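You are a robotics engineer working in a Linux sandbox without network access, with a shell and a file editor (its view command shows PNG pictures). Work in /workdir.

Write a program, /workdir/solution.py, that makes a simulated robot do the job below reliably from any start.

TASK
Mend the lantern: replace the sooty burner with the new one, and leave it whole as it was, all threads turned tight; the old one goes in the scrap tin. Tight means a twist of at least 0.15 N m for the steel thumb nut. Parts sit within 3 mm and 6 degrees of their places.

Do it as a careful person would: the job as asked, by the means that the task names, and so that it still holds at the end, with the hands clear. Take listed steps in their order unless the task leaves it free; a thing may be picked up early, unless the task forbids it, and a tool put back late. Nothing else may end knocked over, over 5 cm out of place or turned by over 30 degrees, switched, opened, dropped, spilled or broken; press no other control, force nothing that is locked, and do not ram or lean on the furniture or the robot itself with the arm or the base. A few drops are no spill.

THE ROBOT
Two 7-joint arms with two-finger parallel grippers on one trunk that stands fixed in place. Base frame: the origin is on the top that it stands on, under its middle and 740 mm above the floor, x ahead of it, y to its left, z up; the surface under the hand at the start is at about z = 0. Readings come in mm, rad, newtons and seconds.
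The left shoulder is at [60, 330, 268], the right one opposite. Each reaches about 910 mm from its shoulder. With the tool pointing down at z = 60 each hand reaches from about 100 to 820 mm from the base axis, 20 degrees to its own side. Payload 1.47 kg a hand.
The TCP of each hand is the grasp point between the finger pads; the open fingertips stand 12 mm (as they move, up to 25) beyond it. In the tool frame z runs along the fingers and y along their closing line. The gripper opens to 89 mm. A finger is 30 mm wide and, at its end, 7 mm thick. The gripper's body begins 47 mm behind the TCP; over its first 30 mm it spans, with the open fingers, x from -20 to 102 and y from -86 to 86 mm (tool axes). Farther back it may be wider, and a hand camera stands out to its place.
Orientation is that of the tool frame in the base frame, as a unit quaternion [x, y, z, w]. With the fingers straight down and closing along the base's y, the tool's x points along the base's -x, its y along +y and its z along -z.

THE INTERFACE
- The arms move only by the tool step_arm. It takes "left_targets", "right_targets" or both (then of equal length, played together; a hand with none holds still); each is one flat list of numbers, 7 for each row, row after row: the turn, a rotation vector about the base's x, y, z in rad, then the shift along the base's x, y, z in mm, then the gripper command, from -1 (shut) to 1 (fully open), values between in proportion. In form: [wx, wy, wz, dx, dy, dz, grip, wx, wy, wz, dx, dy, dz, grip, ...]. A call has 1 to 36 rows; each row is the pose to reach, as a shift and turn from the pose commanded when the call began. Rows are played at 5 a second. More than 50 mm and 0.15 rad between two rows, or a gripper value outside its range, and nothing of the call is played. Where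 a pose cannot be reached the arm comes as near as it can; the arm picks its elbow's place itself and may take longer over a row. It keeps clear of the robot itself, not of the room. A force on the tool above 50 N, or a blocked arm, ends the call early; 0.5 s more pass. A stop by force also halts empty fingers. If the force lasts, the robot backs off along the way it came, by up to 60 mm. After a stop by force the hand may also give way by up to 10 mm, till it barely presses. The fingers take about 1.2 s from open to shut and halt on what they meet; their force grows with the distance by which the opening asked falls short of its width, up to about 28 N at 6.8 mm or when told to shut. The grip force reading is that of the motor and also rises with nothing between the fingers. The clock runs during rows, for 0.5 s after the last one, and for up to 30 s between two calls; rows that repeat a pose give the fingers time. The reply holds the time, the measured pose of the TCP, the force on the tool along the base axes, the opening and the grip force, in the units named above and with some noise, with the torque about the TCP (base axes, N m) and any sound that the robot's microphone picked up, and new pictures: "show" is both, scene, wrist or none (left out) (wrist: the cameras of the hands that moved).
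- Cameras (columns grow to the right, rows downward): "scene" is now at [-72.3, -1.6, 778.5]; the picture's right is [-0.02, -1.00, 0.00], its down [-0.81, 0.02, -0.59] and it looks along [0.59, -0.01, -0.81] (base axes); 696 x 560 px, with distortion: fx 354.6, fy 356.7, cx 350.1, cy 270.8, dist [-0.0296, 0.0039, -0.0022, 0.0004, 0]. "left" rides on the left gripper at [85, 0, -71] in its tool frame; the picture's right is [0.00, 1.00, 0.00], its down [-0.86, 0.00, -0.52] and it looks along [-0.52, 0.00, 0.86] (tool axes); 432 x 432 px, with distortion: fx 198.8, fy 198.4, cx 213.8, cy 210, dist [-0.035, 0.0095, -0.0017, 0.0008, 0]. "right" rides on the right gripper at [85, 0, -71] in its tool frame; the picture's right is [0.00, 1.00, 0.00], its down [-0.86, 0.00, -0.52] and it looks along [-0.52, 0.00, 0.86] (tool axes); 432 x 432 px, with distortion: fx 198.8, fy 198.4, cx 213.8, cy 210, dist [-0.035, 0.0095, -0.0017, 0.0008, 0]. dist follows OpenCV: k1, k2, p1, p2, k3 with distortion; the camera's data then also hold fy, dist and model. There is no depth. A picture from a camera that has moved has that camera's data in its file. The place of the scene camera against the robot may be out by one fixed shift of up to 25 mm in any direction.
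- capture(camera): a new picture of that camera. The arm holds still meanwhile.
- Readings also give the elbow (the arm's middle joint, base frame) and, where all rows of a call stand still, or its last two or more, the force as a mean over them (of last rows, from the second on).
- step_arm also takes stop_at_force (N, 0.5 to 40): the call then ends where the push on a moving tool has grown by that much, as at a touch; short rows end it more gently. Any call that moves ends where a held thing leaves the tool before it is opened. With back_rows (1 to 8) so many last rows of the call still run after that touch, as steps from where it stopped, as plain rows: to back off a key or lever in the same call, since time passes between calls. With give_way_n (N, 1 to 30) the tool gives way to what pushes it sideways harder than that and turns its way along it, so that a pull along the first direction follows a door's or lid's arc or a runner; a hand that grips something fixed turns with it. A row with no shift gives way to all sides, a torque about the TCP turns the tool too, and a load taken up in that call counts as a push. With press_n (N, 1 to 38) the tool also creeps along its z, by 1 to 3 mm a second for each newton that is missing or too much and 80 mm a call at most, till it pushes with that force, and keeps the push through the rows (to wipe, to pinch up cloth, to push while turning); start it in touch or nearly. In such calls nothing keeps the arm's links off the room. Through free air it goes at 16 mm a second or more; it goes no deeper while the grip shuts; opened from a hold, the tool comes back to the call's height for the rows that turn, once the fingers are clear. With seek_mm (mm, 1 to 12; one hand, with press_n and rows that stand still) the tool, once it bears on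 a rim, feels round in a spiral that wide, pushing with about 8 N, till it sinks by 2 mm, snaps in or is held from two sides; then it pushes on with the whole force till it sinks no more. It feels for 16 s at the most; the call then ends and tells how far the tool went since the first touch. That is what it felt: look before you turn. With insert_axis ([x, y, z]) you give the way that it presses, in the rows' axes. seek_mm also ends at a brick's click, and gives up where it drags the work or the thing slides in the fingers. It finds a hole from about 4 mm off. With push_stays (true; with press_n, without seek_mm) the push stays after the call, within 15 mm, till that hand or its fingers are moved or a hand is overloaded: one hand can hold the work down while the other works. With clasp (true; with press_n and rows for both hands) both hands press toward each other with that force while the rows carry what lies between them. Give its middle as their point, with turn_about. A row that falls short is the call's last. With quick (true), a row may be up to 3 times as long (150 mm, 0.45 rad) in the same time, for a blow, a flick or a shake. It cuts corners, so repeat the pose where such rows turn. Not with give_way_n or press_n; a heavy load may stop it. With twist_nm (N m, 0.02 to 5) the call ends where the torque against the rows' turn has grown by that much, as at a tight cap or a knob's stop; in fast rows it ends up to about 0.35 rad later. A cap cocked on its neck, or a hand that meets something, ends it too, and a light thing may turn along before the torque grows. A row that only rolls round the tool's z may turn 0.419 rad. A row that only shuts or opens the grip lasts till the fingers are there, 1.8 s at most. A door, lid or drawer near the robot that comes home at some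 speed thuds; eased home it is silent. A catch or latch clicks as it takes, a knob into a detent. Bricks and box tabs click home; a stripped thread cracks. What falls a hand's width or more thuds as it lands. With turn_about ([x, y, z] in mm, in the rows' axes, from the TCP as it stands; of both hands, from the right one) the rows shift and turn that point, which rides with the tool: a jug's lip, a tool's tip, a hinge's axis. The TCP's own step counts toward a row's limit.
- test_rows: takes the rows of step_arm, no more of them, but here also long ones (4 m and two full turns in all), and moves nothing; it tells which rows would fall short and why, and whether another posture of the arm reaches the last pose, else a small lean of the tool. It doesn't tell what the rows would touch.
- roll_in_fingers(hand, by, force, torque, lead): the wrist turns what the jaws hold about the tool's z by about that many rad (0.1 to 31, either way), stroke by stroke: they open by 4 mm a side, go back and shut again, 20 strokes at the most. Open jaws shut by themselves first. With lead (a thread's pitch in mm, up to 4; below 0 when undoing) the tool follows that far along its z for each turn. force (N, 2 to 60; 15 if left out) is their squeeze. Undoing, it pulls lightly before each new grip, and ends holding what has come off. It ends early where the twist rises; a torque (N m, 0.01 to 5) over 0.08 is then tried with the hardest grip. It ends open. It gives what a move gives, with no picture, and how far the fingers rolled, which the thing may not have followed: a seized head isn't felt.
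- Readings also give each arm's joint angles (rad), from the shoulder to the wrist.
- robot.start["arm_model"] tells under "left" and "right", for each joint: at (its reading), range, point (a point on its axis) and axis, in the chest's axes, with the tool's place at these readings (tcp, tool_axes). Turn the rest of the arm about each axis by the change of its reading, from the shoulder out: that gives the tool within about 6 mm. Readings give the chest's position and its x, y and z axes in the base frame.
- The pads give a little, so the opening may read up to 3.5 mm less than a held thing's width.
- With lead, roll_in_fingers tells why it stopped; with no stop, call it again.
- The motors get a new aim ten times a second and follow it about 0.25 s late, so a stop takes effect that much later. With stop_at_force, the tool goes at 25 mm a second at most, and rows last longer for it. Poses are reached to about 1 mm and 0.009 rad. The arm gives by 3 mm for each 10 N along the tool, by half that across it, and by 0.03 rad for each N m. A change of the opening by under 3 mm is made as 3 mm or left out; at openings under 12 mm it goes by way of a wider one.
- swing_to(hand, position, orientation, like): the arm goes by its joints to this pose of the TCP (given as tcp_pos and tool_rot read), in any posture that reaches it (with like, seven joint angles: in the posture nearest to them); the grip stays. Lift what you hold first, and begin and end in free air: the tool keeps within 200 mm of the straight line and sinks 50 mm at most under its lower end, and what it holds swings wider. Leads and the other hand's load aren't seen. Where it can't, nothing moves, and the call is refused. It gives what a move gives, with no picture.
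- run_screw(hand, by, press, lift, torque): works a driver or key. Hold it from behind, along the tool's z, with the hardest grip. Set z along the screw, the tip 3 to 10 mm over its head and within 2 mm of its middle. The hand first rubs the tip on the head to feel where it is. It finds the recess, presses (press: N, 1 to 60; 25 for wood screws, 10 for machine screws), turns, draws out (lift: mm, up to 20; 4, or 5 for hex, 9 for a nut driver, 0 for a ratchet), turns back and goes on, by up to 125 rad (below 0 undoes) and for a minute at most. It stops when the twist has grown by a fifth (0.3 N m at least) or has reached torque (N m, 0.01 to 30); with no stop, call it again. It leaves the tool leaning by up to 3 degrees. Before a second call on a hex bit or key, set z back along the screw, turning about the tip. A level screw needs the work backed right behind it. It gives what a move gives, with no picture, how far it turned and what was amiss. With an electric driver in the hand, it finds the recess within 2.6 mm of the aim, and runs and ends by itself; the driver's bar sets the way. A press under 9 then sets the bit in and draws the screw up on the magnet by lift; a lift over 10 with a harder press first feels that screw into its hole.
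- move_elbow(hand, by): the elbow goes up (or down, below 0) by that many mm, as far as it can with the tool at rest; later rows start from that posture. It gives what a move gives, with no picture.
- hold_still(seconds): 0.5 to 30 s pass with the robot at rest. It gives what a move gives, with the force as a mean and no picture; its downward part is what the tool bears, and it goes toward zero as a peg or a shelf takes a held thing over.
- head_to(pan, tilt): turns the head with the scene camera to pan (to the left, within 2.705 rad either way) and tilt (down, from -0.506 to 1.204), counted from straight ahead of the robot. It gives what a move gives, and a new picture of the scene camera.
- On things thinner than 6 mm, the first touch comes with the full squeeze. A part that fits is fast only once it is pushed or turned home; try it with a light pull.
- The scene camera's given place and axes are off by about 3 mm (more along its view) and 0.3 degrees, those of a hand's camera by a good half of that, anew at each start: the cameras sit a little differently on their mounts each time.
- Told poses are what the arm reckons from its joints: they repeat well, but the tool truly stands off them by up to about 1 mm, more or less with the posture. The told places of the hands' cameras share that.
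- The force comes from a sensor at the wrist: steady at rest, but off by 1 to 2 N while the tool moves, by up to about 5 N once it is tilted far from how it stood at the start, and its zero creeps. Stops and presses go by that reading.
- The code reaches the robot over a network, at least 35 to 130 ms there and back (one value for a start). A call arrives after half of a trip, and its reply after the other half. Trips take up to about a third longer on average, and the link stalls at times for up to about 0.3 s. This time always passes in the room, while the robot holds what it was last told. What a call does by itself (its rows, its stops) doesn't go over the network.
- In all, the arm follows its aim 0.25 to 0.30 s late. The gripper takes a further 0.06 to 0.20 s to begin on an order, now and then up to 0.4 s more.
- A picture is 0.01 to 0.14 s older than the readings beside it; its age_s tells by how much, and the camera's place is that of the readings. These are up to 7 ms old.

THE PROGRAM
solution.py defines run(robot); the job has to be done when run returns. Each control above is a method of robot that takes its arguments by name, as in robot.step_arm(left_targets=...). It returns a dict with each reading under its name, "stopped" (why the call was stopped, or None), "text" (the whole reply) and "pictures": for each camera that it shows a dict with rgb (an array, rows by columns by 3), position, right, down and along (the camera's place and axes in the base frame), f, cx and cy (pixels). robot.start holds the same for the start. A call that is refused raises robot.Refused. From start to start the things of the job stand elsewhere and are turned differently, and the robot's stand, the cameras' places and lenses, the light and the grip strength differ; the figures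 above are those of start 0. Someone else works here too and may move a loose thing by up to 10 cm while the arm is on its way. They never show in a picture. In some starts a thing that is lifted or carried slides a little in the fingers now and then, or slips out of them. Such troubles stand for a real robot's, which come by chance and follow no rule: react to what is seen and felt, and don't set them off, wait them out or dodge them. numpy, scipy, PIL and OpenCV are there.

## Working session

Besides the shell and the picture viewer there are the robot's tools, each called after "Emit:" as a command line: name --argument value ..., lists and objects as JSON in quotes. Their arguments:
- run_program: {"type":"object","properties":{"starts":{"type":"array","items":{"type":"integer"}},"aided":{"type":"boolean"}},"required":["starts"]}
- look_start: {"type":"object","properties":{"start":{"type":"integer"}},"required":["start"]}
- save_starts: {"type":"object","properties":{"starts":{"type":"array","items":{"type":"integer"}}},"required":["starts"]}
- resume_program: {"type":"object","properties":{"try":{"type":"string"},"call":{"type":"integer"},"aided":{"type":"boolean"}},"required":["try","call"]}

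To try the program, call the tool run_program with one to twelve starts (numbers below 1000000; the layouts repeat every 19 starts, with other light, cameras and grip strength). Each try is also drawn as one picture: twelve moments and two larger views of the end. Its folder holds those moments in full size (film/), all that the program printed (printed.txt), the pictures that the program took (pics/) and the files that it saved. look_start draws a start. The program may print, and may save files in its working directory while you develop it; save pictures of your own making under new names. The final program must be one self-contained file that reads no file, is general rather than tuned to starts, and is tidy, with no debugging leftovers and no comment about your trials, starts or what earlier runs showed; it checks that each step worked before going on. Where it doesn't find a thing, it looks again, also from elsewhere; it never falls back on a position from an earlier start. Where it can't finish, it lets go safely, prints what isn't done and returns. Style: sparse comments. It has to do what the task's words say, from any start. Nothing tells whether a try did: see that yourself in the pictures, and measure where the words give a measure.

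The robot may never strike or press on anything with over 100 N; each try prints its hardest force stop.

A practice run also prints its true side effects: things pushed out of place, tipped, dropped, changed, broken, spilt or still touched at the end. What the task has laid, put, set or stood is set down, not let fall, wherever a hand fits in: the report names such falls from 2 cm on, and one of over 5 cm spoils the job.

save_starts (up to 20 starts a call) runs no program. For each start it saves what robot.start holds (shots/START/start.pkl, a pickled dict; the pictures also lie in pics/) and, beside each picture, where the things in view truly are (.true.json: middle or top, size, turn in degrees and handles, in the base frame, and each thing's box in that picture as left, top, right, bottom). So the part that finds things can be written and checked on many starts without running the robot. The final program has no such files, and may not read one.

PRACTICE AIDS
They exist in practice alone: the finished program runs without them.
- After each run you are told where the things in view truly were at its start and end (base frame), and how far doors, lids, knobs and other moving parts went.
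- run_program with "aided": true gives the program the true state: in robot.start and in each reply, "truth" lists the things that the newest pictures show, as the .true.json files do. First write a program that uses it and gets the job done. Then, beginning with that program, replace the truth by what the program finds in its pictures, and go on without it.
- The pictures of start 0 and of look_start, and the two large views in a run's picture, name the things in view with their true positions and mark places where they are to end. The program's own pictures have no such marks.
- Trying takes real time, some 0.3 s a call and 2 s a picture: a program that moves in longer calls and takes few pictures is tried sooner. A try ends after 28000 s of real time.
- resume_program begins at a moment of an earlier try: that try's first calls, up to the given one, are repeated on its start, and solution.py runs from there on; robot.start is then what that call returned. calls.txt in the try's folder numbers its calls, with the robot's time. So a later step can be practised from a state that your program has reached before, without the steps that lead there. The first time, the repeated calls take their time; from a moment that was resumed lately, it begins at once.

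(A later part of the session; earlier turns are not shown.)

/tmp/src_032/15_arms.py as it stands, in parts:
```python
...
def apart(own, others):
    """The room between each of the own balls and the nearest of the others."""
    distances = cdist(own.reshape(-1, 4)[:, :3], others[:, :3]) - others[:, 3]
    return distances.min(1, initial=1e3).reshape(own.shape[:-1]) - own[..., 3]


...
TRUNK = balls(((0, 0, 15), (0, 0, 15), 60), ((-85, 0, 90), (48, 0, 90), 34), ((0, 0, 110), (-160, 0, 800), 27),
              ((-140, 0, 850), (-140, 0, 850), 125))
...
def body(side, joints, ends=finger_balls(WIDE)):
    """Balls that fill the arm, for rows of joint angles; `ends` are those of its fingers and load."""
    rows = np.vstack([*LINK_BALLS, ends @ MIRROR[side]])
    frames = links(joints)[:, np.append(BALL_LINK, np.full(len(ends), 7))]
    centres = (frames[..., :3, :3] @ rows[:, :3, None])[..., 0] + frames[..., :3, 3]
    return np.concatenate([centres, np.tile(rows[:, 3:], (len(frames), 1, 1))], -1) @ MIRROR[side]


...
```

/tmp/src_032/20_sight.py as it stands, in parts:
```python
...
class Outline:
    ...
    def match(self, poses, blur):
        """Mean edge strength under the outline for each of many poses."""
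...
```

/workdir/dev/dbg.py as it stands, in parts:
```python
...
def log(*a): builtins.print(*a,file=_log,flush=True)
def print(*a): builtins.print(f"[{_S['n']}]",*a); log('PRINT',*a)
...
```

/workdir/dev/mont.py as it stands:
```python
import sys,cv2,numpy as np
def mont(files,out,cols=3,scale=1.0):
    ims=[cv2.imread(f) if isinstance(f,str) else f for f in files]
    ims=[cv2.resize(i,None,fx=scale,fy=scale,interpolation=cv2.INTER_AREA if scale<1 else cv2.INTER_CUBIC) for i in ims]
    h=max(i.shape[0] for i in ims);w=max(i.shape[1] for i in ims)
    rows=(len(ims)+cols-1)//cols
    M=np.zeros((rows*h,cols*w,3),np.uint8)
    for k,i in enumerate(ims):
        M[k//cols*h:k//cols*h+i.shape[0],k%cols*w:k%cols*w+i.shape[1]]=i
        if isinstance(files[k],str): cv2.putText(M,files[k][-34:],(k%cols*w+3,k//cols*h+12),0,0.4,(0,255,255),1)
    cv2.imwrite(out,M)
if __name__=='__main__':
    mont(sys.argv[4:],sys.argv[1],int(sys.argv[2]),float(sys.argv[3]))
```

View /workdir/runs/032_start259/film.png

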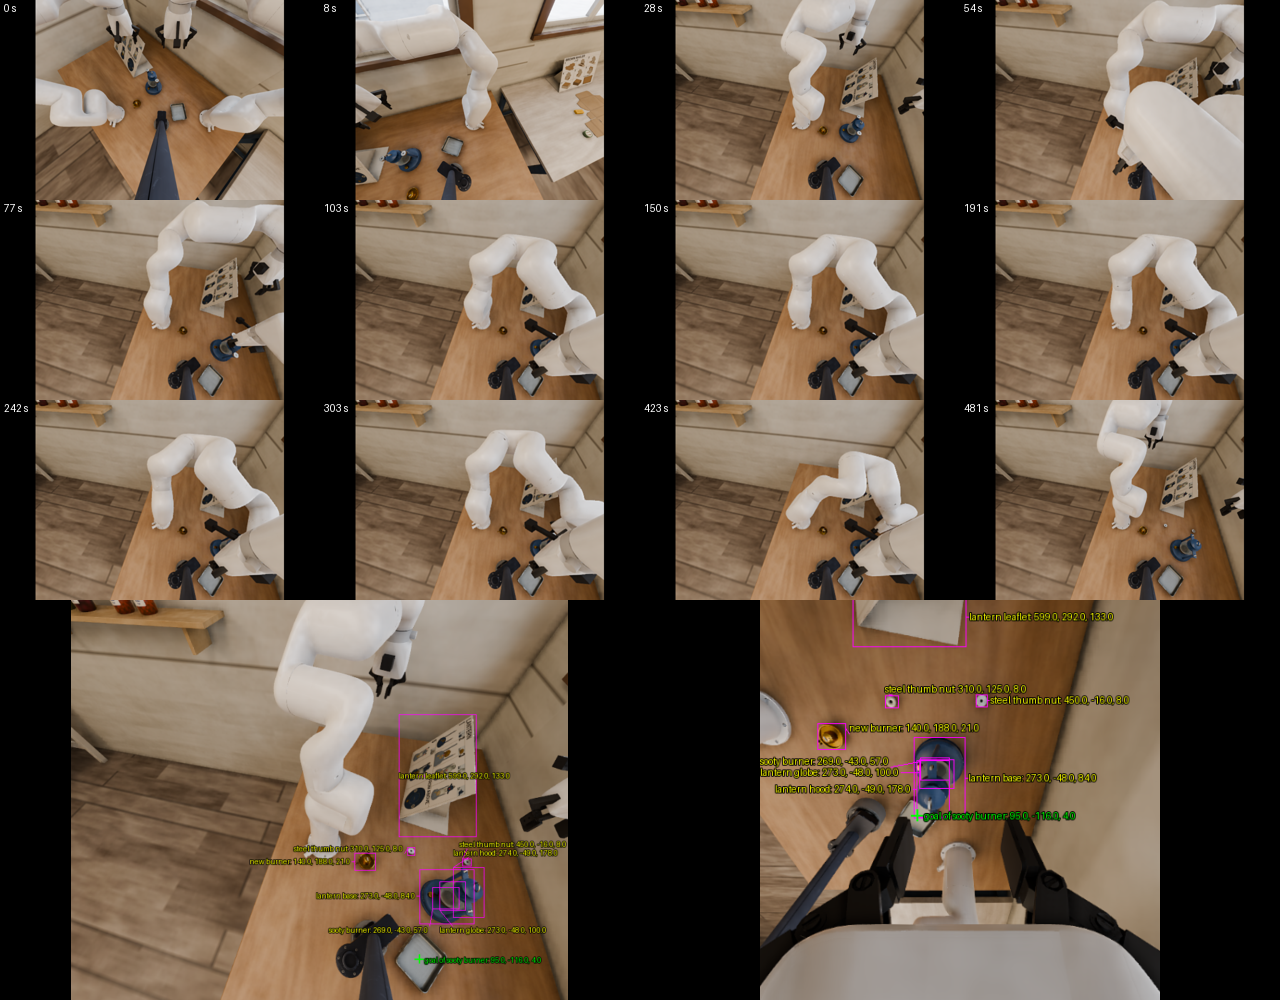

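```bash
cd /workdir/dev; cat > x3.py <<'E'
from lib import *
import re
out=[]
for f in sorted(glob.glob('/workdir/runs/02[789]_*/log.txt')+glob.glob('/workdir/runs/03[2-9]_*/log.txt')):
    Q={}
    for l in open(f):
        m=re.match(r'(\d+) \S+ swing (\w) .* w \S+ (\[.*?\])',l)
        if m:
            s={'l':'left','r':'right'}[m[2]]; Q[s]=np.array(eval(m[3]))
            if len(Q)==2: out.append((apart(body('left',Q['left'])[0],body('right',Q['right'])[0]).min(),apart(body(s,Q[s])[0][9:],TRUNK).min(),f[14:26],m[1]))
print([(round(o[0]),o[2],o[3]) for o in sorted(out)[:14]]); print([(round(o[1]),o[2],o[3]) for o in sorted(out,key=lambda o:o[1])[:10]],len(out))
E
python x3.py; grep -h "GRIP globe" ../runs/032_*/log.txt | sed 's/.*) q/q/; s/\[[^]]*\]//g' | cut -c1-50 | head -30 | paste - - - ; grep -h "INSEAT" ../runs/0*/log.txt | cut -c1-170
```

```text
[(-22, '027_start196', '46'), (-17, '032_start258', '580'), (-1, '027_start196', '48'), (1, '027_start196', '49'), (5, '027_start196', '47'), (7, '032_start254', '49'), (10, '028_start204', '163'), (16, '028_start204', '167'), (17, '028_start204', '153'), (18, '032_start254', '227'), (19, '027_start204', '562'), (19, '027_start204', '564'), (22, '032_start258', '581'), (22, '029_start230', '490')]
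[(0, '029_start230', '470'), (10, '032_start258', '263'), (10, '032_start264', '245'), (11, '032_start243', '18'), (11, '032_start258', '336'), (11, '032_start243', '260'), (11, '028_start204', '169'), (12, '027_start191', '293'), (12, '032_start259', '20'), (13, '032_start248', '285')] 2914
q0.82 q0.82 err(-1.6 -1.2 -0.0 y0) truetilt 0	q0.14 q0.17 err(-23.6 24.2 14.2 y0) truetilt 62	q0.16 q0.16 err(-19.4 20.1 9.9 y0) truetilt 67
q0.17 q0.18 err(-19.3 20.3 10.3 y0) truetilt 67	q0.18 q0.18 err(-19.4 20.4 9.9 y0) truetilt 66	q0.15 q0.16 err(-19.3 20.0 10.2 y0) truetilt 66
q0.17 q0.18 err(-19.6 20.1 10.5 y0) truetilt 66	q0.82 q0.81 err(-1.0 0.8 -0.3 y0) truetilt 0	q0.63 q0.63 err(-0.8 1.7 0.8 y0) truetilt 0
q0.60 q0.60 err(-0.0 2.3 -0.1 y0) truetilt 0	q0.63 q0.62 err(0.3 -1.2 0.5 y0) truetilt 0	q0.52 q0.58 err(0.1 -0.0 0.2 y0) truetilt 0
q0.57 q0.56 err(-0.5 -0.3 -0.8 y0) truetilt 0	q0.72 q0.80 err(-0.3 0.6 0.2 y0) truetilt 0	q0.64 q0.64 err(-0.9 1.7 0.5 y0) truetilt 0
q0.65 q0.66 err(-1.1 0.6 -0.6 y0) truetilt 0	q0.80 q0.87 err(0.3 0.7 0.5 y0) truetilt 0	q0.86 q0.88 err(-0.3 -0.0 0.0 y0) truetilt 0
q0.66 q0.66 err(-0.7 0.2 -0.2 y0) truetilt 0	q0.74 q0.76 err(0.5 1.5 -0.5 y0) truetilt 0	q0.71 q0.72 err(0.9 1.3 0.1 y0) truetilt 0
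q0.71 q0.72 err(0.3 1.2 -0.6 y0) truetilt 0	q0.75 q0.80 err(0.2 -1.3 0.5 y0) truetilt 0	q0.58 q0.59 err(0.0 1.1 0.2 y0) truetilt 0
q0.62 q0.61 err(-0.2 0.7 -0.1 y0) truetilt 0	q0.56 q0.55 err(-0.3 0.0 0.0 y0) truetilt 0	q0.63 q0.64 err(-0.7 1.2 -0.3 y0) truetilt 0
q0.65 q0.65 err(-0.5 0.8 -0.7 y0) truetilt 0	q0.53 q0.54 err(-0.1 -0.5 -0.2 y0) truetilt 0	q0.64 q0.65 err(-0.2 -0.5 -0.1 y0) truetilt 0
  INSEAT sooty burner False (330.7 -195.2 69.9 y-42.7 t0.1) q0.49[-0.7, -0.5, -0.0] q0.37[-0.0, -0.3, -0.0] err(1.5 -2.4 33.9 y2) truetilt 0
```

```bash
cd /workdir; wc -l src/*
```

```text
  192 src/10_shapes.py
  112 src/15_arms.py
  234 src/20_sight.py
  118 src/30_room.py
  141 src/40_things.py
  105 src/50_hands.py
  183 src/55_eyes.py
  371 src/60_planner.py
  370 src/70_handling.py
  183 src/80_job.py
 2009 total
```

```bash
cd /workdir; cat src/10_shapes.py src/15_arms.py src/20_sight.py
```

```text
"""Mend the lantern: take it apart, swap the burner, build it up again and tighten the nuts.

Lengths are in mm and angles in rad. A pose is a 4x4 matrix in the base frame.
"""
from copy import copy
from dataclasses import dataclass, replace
from functools import partial
from itertools import islice, product

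import cv2
import numpy as np
from scipy.ndimage import gaussian_filter1d, maximum_filter
from scipy.sparse.csgraph import dijkstra
from scipy.spatial import ConvexHull
from scipy.spatial.distance import cdist
from scipy.spatial.transform import Rotation

DEG = np.pi / 180
UP = np.array([0.0, 0.0, 1.0])
HANDS = ("left", "right")


class Trouble(Exception):
    """A step did not work."""


# ---------------------------------------------------------------- poses

def norm(v):
    return np.linalg.norm(v, axis=-1)


def wrap(angle):
    return (angle + np.pi) % (2 * np.pi) - np.pi


def pose(shift=(0, 0, 0), turn=(0, 0, 0)):
    T = np.eye(4)
    T[:3, :3] = cv2.Rodrigues(np.array(turn, float))[0]
    T[:3, 3] = shift
    return T


def standing(x, y, z=0.0, yaw=0.0):
    return pose((x, y, z), (0, 0, yaw))


def downward(x, y, z, yaw=0.0, lean=0.0):
    """Tool pose with the fingers down and the camera toward yaw; lean tips the fingers that way."""
    return standing(x, y, z, yaw) @ pose(turn=(np.pi, 0, 0)) @ pose(turn=(0, lean, 0))


def raised(T, dz):
    return pose((0, 0, dz)) @ T


def spun(T, angle):
    """T turned about the upright through its own origin."""
    return pose(T[:3, 3], (0, 0, angle)) @ pose(-T[:3, 3]) @ T


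def backed(tool, distance):
    return tool @ pose((0, 0, -distance))


def yaw_of(T):
    return np.arctan2(T[1, 0], T[0, 0])


def tilt_of(T):
    return np.arccos(np.clip(T[2, 2], -1, 1))


def turn_between(A, B):
    return Rotation.from_matrix(B[:3, :3] @ A[:3, :3].T).as_rotvec()


def between(A, B, share):
    T = pose(turn=share * turn_between(A, B)) @ A
    T[:3, 3] = A[:3, 3] + share * (B[:3, 3] - A[:3, 3])
    return T


def gap(A, B):
    return norm(A[:3, 3] - B[:3, 3])


def apply(T, points):
    return np.asarray(points, float) @ T[:3, :3].T + T[:3, 3]


def circle(n):
    angles = np.arange(n) * 2 * np.pi / n
    return np.stack([np.cos(angles), np.sin(angles)], -1)


inverse = np.linalg.inv


# ---------------------------------------------------------------- shapes of the parts

class Solid:
    """A convex piece. `look` says how its outline shows; one that `hides` covers what is behind."""

    def __init__(self, look, points, hides=True, weight=1.0):
        self.look, self.points, self.weight = look, np.asarray(points, float), weight
        self.planes = np.unique(ConvexHull(self.points).equations.round(5), axis=0) if hides else None

    def moved(self, T):
        return Solid(self.look, apply(T, self.points), self.planes is not None, self.weight)

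    def looking(self, look):
        return Solid(look, self.points, self.planes is not None, self.weight)


def turned(look, *profile, **options):
    sides = 48 if max(r for r, _ in profile) > 15 else 20
    points = [(*(r * c), z) for r, z in profile for c in circle(sides)]
    return Solid(look, points, **{"hides": len(profile) > 1, **options})


def block(look, xs, ys, zs, **options):
    return Solid(look, list(product(xs, ys, zs)), **options)


def placed(solids, T):
    return [solid.moved(T) for solid in solids]


POST = 52.0
THREAD = 5.8                # from where a nut rides on the top of its thread down to its seat
WIDE, SHUT = 89.0, 0.0
ON_EDGE = (np.pi / 2, 0, 0)
BASE = [
    turned("blue", (66, 0), (66, 3.7), (63, 24), (59.2, 29.2), (17, 35)),
    turned("brass", (8.5, 28), (8.5, 41.3)).moved(pose((0, -45, 0))),
    *[piece.moved(pose((x, 0, 0))) for x in (POST, -POST) for piece in (
        turned("blue", (5.3, 26), (5.3, 151)),
        turned("edge", (2.85, 151), (2.85, 167), weight=2.0))],
]
COLLAR = [turned("brass", (17.4, 33), (17.4, 45.3)), turned("hole", (13.4, 45.3))]
HOOD = [
    turned("blue", (29.8, 0), (30.4, 12), (19, 18)),
    turned("blue", (19, 12), (19, 36.5)),
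    turned("blue", (25.9, 36.5), (25.9, 37.3), (8, 45)),
    block("blue", (-61.7, 61.7), (-8, 8), (7, 12), weight=1.5),
    turned(None, (10, -2), (12, 0), (10, 2)).moved(pose((0, 0, 56), ON_EDGE)),
]
HOLES = [turned("edge", (3.6, 12), weight=2.0).moved(pose((x, 0, 0))) for x in (POST, -POST)]
NUT = [
    turned("edge", (11.7, 3.6), (12.1, 14.9), weight=0.4),
    turned("edge", (12, 15)),
    turned("edge", (11.4, 3.6)),
    turned("edge", (6.2, 0.2), (6.2, 4), weight=3.0),
    *[turned("hole", (3.2, z), weight=4.0) for z in (0, 15)],
]
BURNER = [
    turned("brass", (11, 0), (11, 9)),
    turned("brass", (28.3, 9.6), (29.3, 21.2), hides=False),
    turned(None, (28, 9.6), (28, 13)),
    turned("edge", (13.9, 14), (13.9, 31), (8, 39), weight=0.3),
    block("pale", (-5.8, 5.8), (-1.3, 1.3), (39, 42)),
    turned("brass", (5.9, 38.3), (5.9, 41.3), weight=2.5).moved(pose((0, 0, 11.8), ON_EDGE)),
]
SOOTY = [Solid(solid.look and "dark", solid.points, weight=solid.weight) for solid in BURNER]
GLOBE = [
    turned("glass", (25, 0), (31, 12), (35, 25), (38, 38), (36.5, 52), (32, 66), weight=0.4),
    turned("line", (23.6, 100.5), weight=2.0),
]
TIN_RIM = [(sx * 49 + 11 * x, sy * 39 + 11 * y) for sx in (-1, 1) for sy in (-1, 1) for x, y in circle(12)]
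TIN = [Solid("edge", [(x, y, 28) for x, y in TIN_RIM], hides=False)]
OPEN_FINGERS = [piece for side in (-1, 1) for piece in (
    block("dark", (-14.1, 14), (side * 44.4, side * 47.4), (-25, 9.9)),
    block("dark", (-14, 14.6), (side * 46.4, side * 52.4), (-28, 10.45)),
    block("dark", (-9, 9), (side * 49.4, side * 57.5), (-35, -1.3)),
    block(None, (-20, 20), (side * 41.4, side * 95), (-80, -20)))]


def fingertip(opening):
    """How far the fingers reach beyond the TCP."""
    return np.interp(opening, (0, 24, 50, 70, 89), (25, 25, 22.7, 18.5, 12))


def fingers(opening):
    """The gripper as its own camera sees it, in the tool frame."""
    tip, inner = fingertip(opening) + 1.5, opening / 2 - 1.2
    solids = [block(None, (-30, 31), (-60, 60), (-90, -45))]
    for side in (-1, 1):
        solids += [block(None, (-17, 17), (side * inner, side * (inner + 10)), (tip - 46, tip)),
                   block(None, (-12, 12), (side * inner, side * (inner + 17)), (tip - 46, tip - 8)),
                   block(None, (-19, 19), (side * (inner + 3), side * (inner + 50)), (tip - 90, tip - 34))]
    return solids


# ---------------------------------------------------------------- model of the arms

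# The left arm is the mirror image of the right one.
MIRROR = {"right": np.eye(4), "left": np.diag([1.0, -1, 1, 1])}
FOOT = {"right": np.array([60.0, -330]), "left": np.array([60.0, 330])}
OTHER = {"left": "right", "right": "left"}
CHAIN = [pose(shift, (twist * DEG, 0, 0)) for shift, twist in (
    ((0, 0, 268), 0), ((0, 0, 0), -90), ((0, -293, 0), 90), ((52.5, 0, 0), 90),
    ((77.5, -342.5, 0), 90), ((0, 0, 0), 90), ((76, 97, 0), -90))]
SENSE = np.array([1, 1, 1, -1, 1, 1, 1])
LOWEST = np.array([-2.95, -1.9, -2.95, 0.65, -2.95, -1.55, -2.95])
HIGHEST = np.array([2.95, 1.95, 2.95, 3.1, 2.95, 3.0, 2.95])


def balls(*capsules):
    """Rows of x, y, z, radius that fill the given (end, end, radius) capsules."""
    return np.array([(*point, r) for a, b, r in capsules
                     for point in np.linspace(a, b, 1 + int(np.ceil(norm(np.subtract(a, b)) / r)))])


def apart(own, others):
    """The room between each of the own balls and the nearest of the others."""
    distances = cdist(own.reshape(-1, 4)[:, :3], others[:, :3]) - others[:, 3]
    return distances.min(1, initial=1e3).reshape(own.shape[:-1]) - own[..., 3]


NO_BALLS = np.zeros((0, 4))
LINK_BALLS = [
    balls(((0, 0, 40), (0, 0, 225), 48), ((0, 0, 0), (0, 0, 0), 65), ((-60, 0, 25), (-80, 0, 25), 25)),
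    balls(((0, 0, 0), (0, 0, 0), 54)),
    balls(((0, 0, 65), (0, -110, 72), 51), ((0, -125, 35), (0, -130, 0), 48), ((0, -175, 0), (0, -220, 0), 47)),
    balls(((20, 0, -40), (52, 0, 0), 52)),
    balls(((0, 0, 45), (60, -60, 50), 47), ((70, -85, 20), (77, -200, 0), 43)),
    balls(((0, 15, -105), (0, 30, -70), 40), ((0, 35, -35), (0, 40, 0), 37)),
    balls(((0, 0, 0), (76, 0, 0), 43), ((76, 40, 0), (76, 80, 0), 42)),
    balls(((0, -20, -80), (0, -10, -145), 36), ((0, 20, -80), (0, 10, -145), 36), ((55, 0, -120), (95, 0, -82), 20),
          ((-42, -12, -102), (-42, 12, -102), 24)),
]
BALL_LINK = np.concatenate([[k] * len(rows) for k, rows in enumerate(LINK_BALLS)])
TRUNK = balls(((0, 0, 15), (0, 0, 15), 60), ((-85, 0, 90), (48, 0, 90), 34), ((0, 0, 110), (-160, 0, 800), 27),
              ((-140, 0, 850), (-140, 0, 850), 125))


def finger_balls(opening):
    tip, half = fingertip(opening), opening / 2
    return balls(*[capsule for side in (-1, 1) for capsule in (
        ((-8, side * (half + 2), tip - 6), (8, side * (half + 2), tip - 6), 8),
        ((-6, side * (half + 6), tip - 22), (6, side * (half + 6), tip - 22), 12),
        ((0, side * (half + 12), tip - 42), (0, side * (half / 2 + 40), -42), 19))])


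def links(joints):
    """Frames of the right arm's foot and links for rows of joint angles; the last is the tool's."""
    angles = np.atleast_2d(joints) * SENSE + (0, 0, 0, np.pi, 0, 0, 0)
    spins = np.tile(np.eye(4), (*angles.shape, 1, 1))
    spins[..., 0, 0] = spins[..., 1, 1] = np.cos(angles)
    spins[..., 1, 0], spins[..., 0, 1] = np.sin(angles), -np.sin(angles)
    spins[:, 6, 2, 3] = 150
    frames = [np.tile(standing(*FOOT["right"]), (len(angles), 1, 1))]
    for k, step in enumerate(CHAIN):
        frames.append(frames[-1] @ step @ spins[:, k])
    return np.stack(frames, 1)


def tool_at(side, joints):
    return MIRROR[side] @ links(joints)[0, -1] @ MIRROR[side]


def body(side, joints, ends=finger_balls(WIDE)):
    """Balls that fill the arm, for rows of joint angles; `ends` are those of its fingers and load."""
    rows = np.vstack([*LINK_BALLS, ends @ MIRROR[side]])
    frames = links(joints)[:, np.append(BALL_LINK, np.full(len(ends), 7))]
    centres = (frames[..., :3, :3] @ rows[:, :3, None])[..., 0] + frames[..., :3, 3]
    return np.concatenate([centres, np.tile(rows[:, 3:], (len(frames), 1, 1))], -1) @ MIRROR[side]


def postures(side, tools, swivel=0.0):
    """Elbow-up joint angles for each tool pose, with the third joint at swivel, and which are valid."""
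    goals = MIRROR[side] @ np.reshape(tools, (-1, 4, 4)) @ MIRROR[side]
    flange = goals[:, :3, 3] - 247 * goals[:, :3, 2] - (*FOOT["right"], 268)
    heading = np.arctan2(flange[:, 1], flange[:, 0])
    outward = np.c_[np.cos(heading), np.sin(heading), 0 * heading]
    pitch = np.arctan2((goals[:, :3, 2] * outward).sum(1), -goals[:, 2, 2])
    out, up = norm(flange[:, :2]) - 76 * np.cos(pitch), flange[:, 2] - 76 * np.sin(pitch)
    upper, lower = np.hypot(293, 52.5), np.hypot(342.5, 77.5)
    span = np.clip(np.hypot(out, up), 60, upper + lower - 1)
    q = np.zeros((len(goals), 7))
    q[:, 0] = heading
    q[:, 1] = (np.arctan2(out, up) - np.arccos((upper ** 2 + span ** 2 - lower ** 2) / (2 * upper * span))
               - np.arctan2(52.5, 293))
    q[:, 3] = (np.arccos((span ** 2 - upper ** 2 - lower ** 2) / (2 * upper * lower))
               + np.arctan2(52.5, 293) + np.arctan2(77.5, 342.5))
    q[:, 5] = np.pi - q[:, 3] - q[:, 1] - pitch
    unrolled = links(q)[:, -1]
    q[:, 6] = np.arctan2(*[(goals[:, :3, 0] * unrolled[:, :3, k]).sum(1) for k in (1, 0)])
    q[:, 2] = swivel
    q[:, 0] -= swivel
    free = [0, 1, 3, 4, 5, 6]
    for _ in range(12):
        frames = links(q)
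        tool, axes = frames[:, -1], frames[:, 1:, :3, 2][:, free]
        miss = np.c_[(goals[:, :3, 3] - tool[:, :3, 3]) / 300,
                     0.5 * np.cross(tool[:, :3, :3], goals[:, :3, :3], axis=1).sum(2)]
        if abs(miss).max() < 1e-4:
            break
        rates = np.concatenate([np.cross(axes, tool[:, None, :3, 3] - frames[:, 1:, :3, 3][:, free]) / 300, axes], -1)
        step = np.linalg.solve(rates @ rates.transpose(0, 2, 1) + 1e-4 * np.eye(6), rates @ miss[..., None])[..., 0]
        q[:, free] += SENSE[free] * step / np.maximum(1, 2 * abs(step).max(1, keepdims=True))
    q[:, [0, 4, 6]] = wrap(q[:, [0, 4, 6]])
    return q, (norm(miss) < 1e-3) & (q > LOWEST).all(1) & (q < HIGHEST).all(1)


# ---------------------------------------------------------------- fitting shapes to pictures

class Mount:
    """How a camera truly sits against its told place: a shift and a turn in its own axes."""

    def __init__(self, shift, turn):
        self.error = np.zeros(6)
        self.certainty = np.diag([shift ** -2.0] * 3 + [turn ** -2.0] * 3)


class View:
    """A picture with its camera. `screens` are (solids, pose) pairs that may hide other things."""

    def __init__(self, picture, mount, screens=()):
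        self.rgb = np.asarray(picture["rgb"], np.float32)
        self.tones = np.log(self.rgb + 40) @ TONES
        self.told = np.eye(4)
        self.told[:3] = np.array([picture[key] for key in ("right", "down", "along", "position")]).T
        self.focal = np.array([picture["f"], picture.get("fy", picture["f"])])
        self.centre = np.array([picture["cx"], picture["cy"]])
        self.dist = picture.get("dist", (0, 0, 0, 0, 0))
        self.mount, self.screens = mount, list(screens)
        self.open = np.ones(self.rgb.shape[:2], np.float32)

    @property
    def camera(self):
        return self.told @ pose(self.mount.error[:3], self.mount.error[3:])

    def pixels(self, local):
        depth = np.maximum(local[..., 2], 1e-3)
        x, y = np.clip(local[..., 0] / depth, -3, 3), np.clip(local[..., 1] / depth, -3, 3)
        k1, k2, p1, p2, k3 = self.dist
        r2 = np.minimum(x * x + y * y, 3)
        k = 1 + r2 * (k1 + r2 * (k2 + r2 * k3))
        bent = np.stack([x * k + 2 * p1 * x * y + p2 * (r2 + 2 * x * x),
                         y * k + p1 * (r2 + 2 * y * y) + 2 * p2 * x * y], -1)
        return bent * self.focal + self.centre

    def project(self, points):
        return self.pixels(apply(inverse(self.camera), points))

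    def paint(self, mask, points):
        local = apply(inverse(self.camera), points)
        local = local[local[:, 2] > 0.25 * norm(local)]
        if len(local) > 2:
            cv2.fillConvexPoly(mask, cv2.convexHull(self.pixels(local).round().astype(np.int32)), 0)

    def blank(self, robot_balls):
        """Leave out the parts of the picture that show the robot."""
        for ball in robot_balls:
            self.paint(self.open, ball[:3] + (1.2 * ball[3] + 4) * SPHERE)

    def behind(self, screens):
        view = copy(self)
        view.screens = self.screens + screens
        return view

    @property
    def clear(self):
        mask = self.open.copy()
        for solids, T in self.screens:
            for solid in solids:
                self.paint(mask, apply(T, solid.points))
        return mask


SPHERE = np.array([(*(np.cos(rise) * c), np.sin(rise)) for rise in np.arange(-75, 76, 25) * DEG for c in circle(14)])
# From red, green and blue to brightness, warmth and greenness.
TONES = np.array([[1 / 3, 1, -1], [1 / 3, 0, 2], [1 / 3, -1, -1]], np.float32)


def sample(image, pixels):
    flat = pixels.reshape(-1, 2).astype(np.float32)
    grid = np.resize(flat, (len(flat) // 1024 + 1, 1024, 2))
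    values = cv2.remap(image, grid, None, cv2.INTER_LINEAR)
    return values.reshape(-1, *image.shape[2:])[:len(flat)].reshape(pixels.shape[:-1] + image.shape[2:])


def hidden(solids, eye, points):
    """Which points lie behind one of the solids, seen from eye."""
    covered = np.zeros(len(points), bool)
    for solid in solids:
        if solid.planes is None:
            continue
        rate = (points - eye) @ solid.planes[:, :3].T + 1e-9
        cross = -(solid.planes[:, :3] @ eye + solid.planes[:, 3] + 0.25) / rate
        enter = np.where(rate < 0, cross, 0).max(1)
        leave = np.where(rate > 0, cross, 1).min(1)
        covered |= np.maximum(enter, 0) < np.minimum(leave, 1)
    return covered


class Outline:
    """Points on the visible outlines of a shape, in its own frame, with their normals in the picture."""

    def __init__(self, shape, T, view, spacing=2.5):
        to_camera = inverse(view.camera) @ T
        rows, looks = [np.zeros((0, 6))], []
        for solid in shape:
            local = apply(to_camera, solid.points)
            if solid.look is None or local[:, 2].min() < 5:
                continue
            order = cv2.convexHull((1e3 * local[:, :2] / local[:, 2:]).astype(np.float32), returnPoints=False)[:, 0]
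            order = np.append(order, order[0])
            corners = solid.points[order]
            run = np.append(0, np.cumsum(norm(np.diff(view.pixels(local[order]), axis=0)) + 1e-6))
            stops = np.arange(spacing / 2, run[-1], spacing)
            side = np.searchsorted(run, stops) - 1
            along = corners[side + 1] - corners[side]
            points = corners[side] + along * ((stops - run[side]) / np.diff(run)[side])[:, None]
            way = view.pixels(apply(to_camera, points + 0.01 * along)) - view.pixels(apply(to_camera, points))
            way /= norm(way)[:, None] + 1e-12
            rows.append(np.c_[points, way[:, 1], -way[:, 0], np.full(len(points), solid.weight)])
            looks += [solid.look] * len(points)
        rows = np.vstack(rows)
        eye, world = view.camera[:3, 3], apply(T, rows[:, :3])
        own_eye, looks = apply(inverse(T), eye), np.array(looks, str)
        beyond = np.where(looks == "dark", 3.0, 1.0)[:, None]
        keep = ~hidden(shape, own_eye, own_eye + beyond * (rows[:, :3] - own_eye))
        self.whole = rows[keep, 5].sum()
        for solids, S in view.screens:
            keep &= ~hidden(solids, apply(inverse(S), eye), apply(inverse(S), world))
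        pixels = view.project(world)
        for reach in (-3, 3):
            keep &= sample(view.open, pixels + reach * rows[:, 3:5]) > 0.99
        self.view, self.looks = view, looks[keep]
        self.points, self.normals, self.weights = rows[keep, :3], rows[keep, 3:5], rows[keep, 5]

    def strength(self, step, bend):
        """How well changes of tone across the outline (step: outward slope) suit each point's look."""
        light, warm, green = np.moveaxis(step, -1, 0)
        anything = np.sqrt(light ** 2 + warm ** 2 + green ** 2)
        kinds = {"blue": np.maximum(warm, 0) + 0.25 * abs(light),
                 "pale": 1.5 * np.maximum(warm, 0),
                 "glass": 4 * np.maximum(warm, 0),
                 "brass": 0.6 * np.maximum(-warm - green, 0) + 0.5 * abs(light),
                 "hole": np.maximum(light, 0),
                 "dark": np.maximum(light, 0),
                 "line": 4 * np.maximum(-bend[..., 0], 0)}
        for look, value in kinds.items():
            anything = np.where(self.looks == look, value, anything)
        return anything

    def match(self, poses, blur):
        """Mean edge strength under the outline for each of many poses."""
        tones = cv2.GaussianBlur(self.view.tones, (0, 0), blur)
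        to_camera = inverse(self.view.camera) @ poses
        pixels = self.view.pixels(self.points @ to_camera[:, :3, :3].transpose(0, 2, 1) + to_camera[:, None, :3, 3])
        reach = self.normals * (0.6 + blur)
        inner, middle, outer = (sample(tones, pixels + k * reach) for k in (-1, 0, 1))
        strength = self.strength(outer - inner, outer + inner - 2 * middle)
        return strength / (strength + 0.15) @ self.weights

    def offsets(self, T, reach):
        """How far the nearest clear edge lies from each point, in pixels, and how clear it is."""
        steps = np.arange(-reach - 2, reach + 2.1, 0.5)
        pixels = self.view.project(apply(T, self.points)) + steps[:, None, None] * self.normals
        along = self.normals[:, ::-1] * (1, -1)
        colours = sum(sample(self.view.rgb, pixels + k * along) for k in (-1, 0, 1)) / 3 + 40
        tones = (colours / colours.mean(0) - 1) @ TONES
        strength = self.strength(2 * gaussian_filter1d(tones, 1.4, 0, 1, mode="nearest"),
                                 4 * gaussian_filter1d(tones, 1.9, 0, 2, mode="nearest"))
        peaks = strength[1:-1] * ((strength[1:-1] >= strength[2:]) & (strength[1:-1] > strength[:-2]))
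        best = np.argmax(np.sqrt(peaks) * np.exp(-0.7 * (steps[1:-1, None] / reach) ** 2), 0)
        index = np.arange(len(best))
        before, top, after = (strength[best + k, index] for k in (0, 1, 2))
        fine = np.clip(0.25 * (after - before) / (2 * top - before - after + 1e-9), -0.25, 0.25)
        top = peaks[best, index]
        return steps[best + 1] + fine, top ** 2 / (top ** 2 + 0.04 ** 2)


def search(shape, T, views, span, step, yaws=(0.0,)):
    """The best of the poses on a level grid about T."""
    shifts = np.arange(-span, span + step / 2, step)
    best, best_score = T, -1.0
    for yaw in yaws:
        middle = spun(T, yaw)
        poses = np.repeat(middle[None], len(shifts) ** 2, 0)
        poses[:, :2, 3] += list(product(shifts, shifts))
        score, weight = np.zeros(len(poses)), 5.0
        for view in views:
            blur = max(0.5, 0.45 * step * view.focal[0] / gap(view.camera, T))
            outline = Outline(shape, middle, view, 2.5 + blur)
            if len(outline.points):
                score += outline.match(poses, blur)
                weight += outline.weights.sum()
        if score.max() / weight > best_score:
            best, best_score = poses[score.argmax()], score.max() / weight
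    return best, best_score


def refine(shape, T, views, freedom=(50, 50, 0, 0, 0, 1), reaches=(4, 3, 2, 1.5, 1.5), calibrate=False):
    """Draw the outline onto the pictures' edges. Returns the pose and the share of it that is met.

    freedom: how far the pose may be off, as shifts along and turns about its own axes.
    calibrate: the views are of one camera, whose mount is fitted too.
    """
    mount = views[0].mount
    prior = np.zeros((13, 13))
    prior[:6, :6] = np.diag((np.array(freedom, float) + 1e-6) ** -2)
    prior[6:12, 6:12] = mount.certainty if calibrate else 1e12 * np.eye(6)
    prior[12, 12] = 0.3 ** -2
    total, quality = np.zeros(13), 0.0
    for reach in reaches:
        normal, pull, met, seen, whole = prior.copy(), -prior @ total, 0.0, 0.0, 0.0
        for view in views:
            outline = Outline(shape, T, view)
            whole += outline.whole
            if len(outline.points) < 4:
                continue
            offset, clear = outline.offsets(T, reach)
            offset -= total[12]
            to_camera = inverse(view.camera) @ T
            local = apply(to_camera, outline.points)
            slope = ((view.pixels(local[:, None] + 0.01 * np.eye(3)) - view.pixels(local)[:, None])
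                     * outline.normals[:, None]).sum(-1) / 0.01
            own = slope @ to_camera[:3, :3]
            rows = np.c_[own, np.cross(outline.points, own), -slope, -np.cross(local, slope), np.ones(len(own))]
            weight = outline.weights * clear / (1 + (offset / (0.4 * reach)) ** 2) / 1.5 ** 2
            normal += rows.T @ (rows * weight[:, None])
            pull += rows.T @ (weight * offset)
            met += outline.weights @ (clear * (abs(offset) < 1.2))
            seen += outline.weights.sum()
        change = np.linalg.solve(normal, pull)
        total += change
        T = T @ pose(change[:3], change[3:6])
        if calibrate:
            mount.error = mount.error + change[6:12]
        quality = met / max(seen, 0.35 * whole, 1e-6)
    if calibrate:
        mount.certainty = inverse(inverse(normal)[6:12, 6:12])
    return T, quality
```

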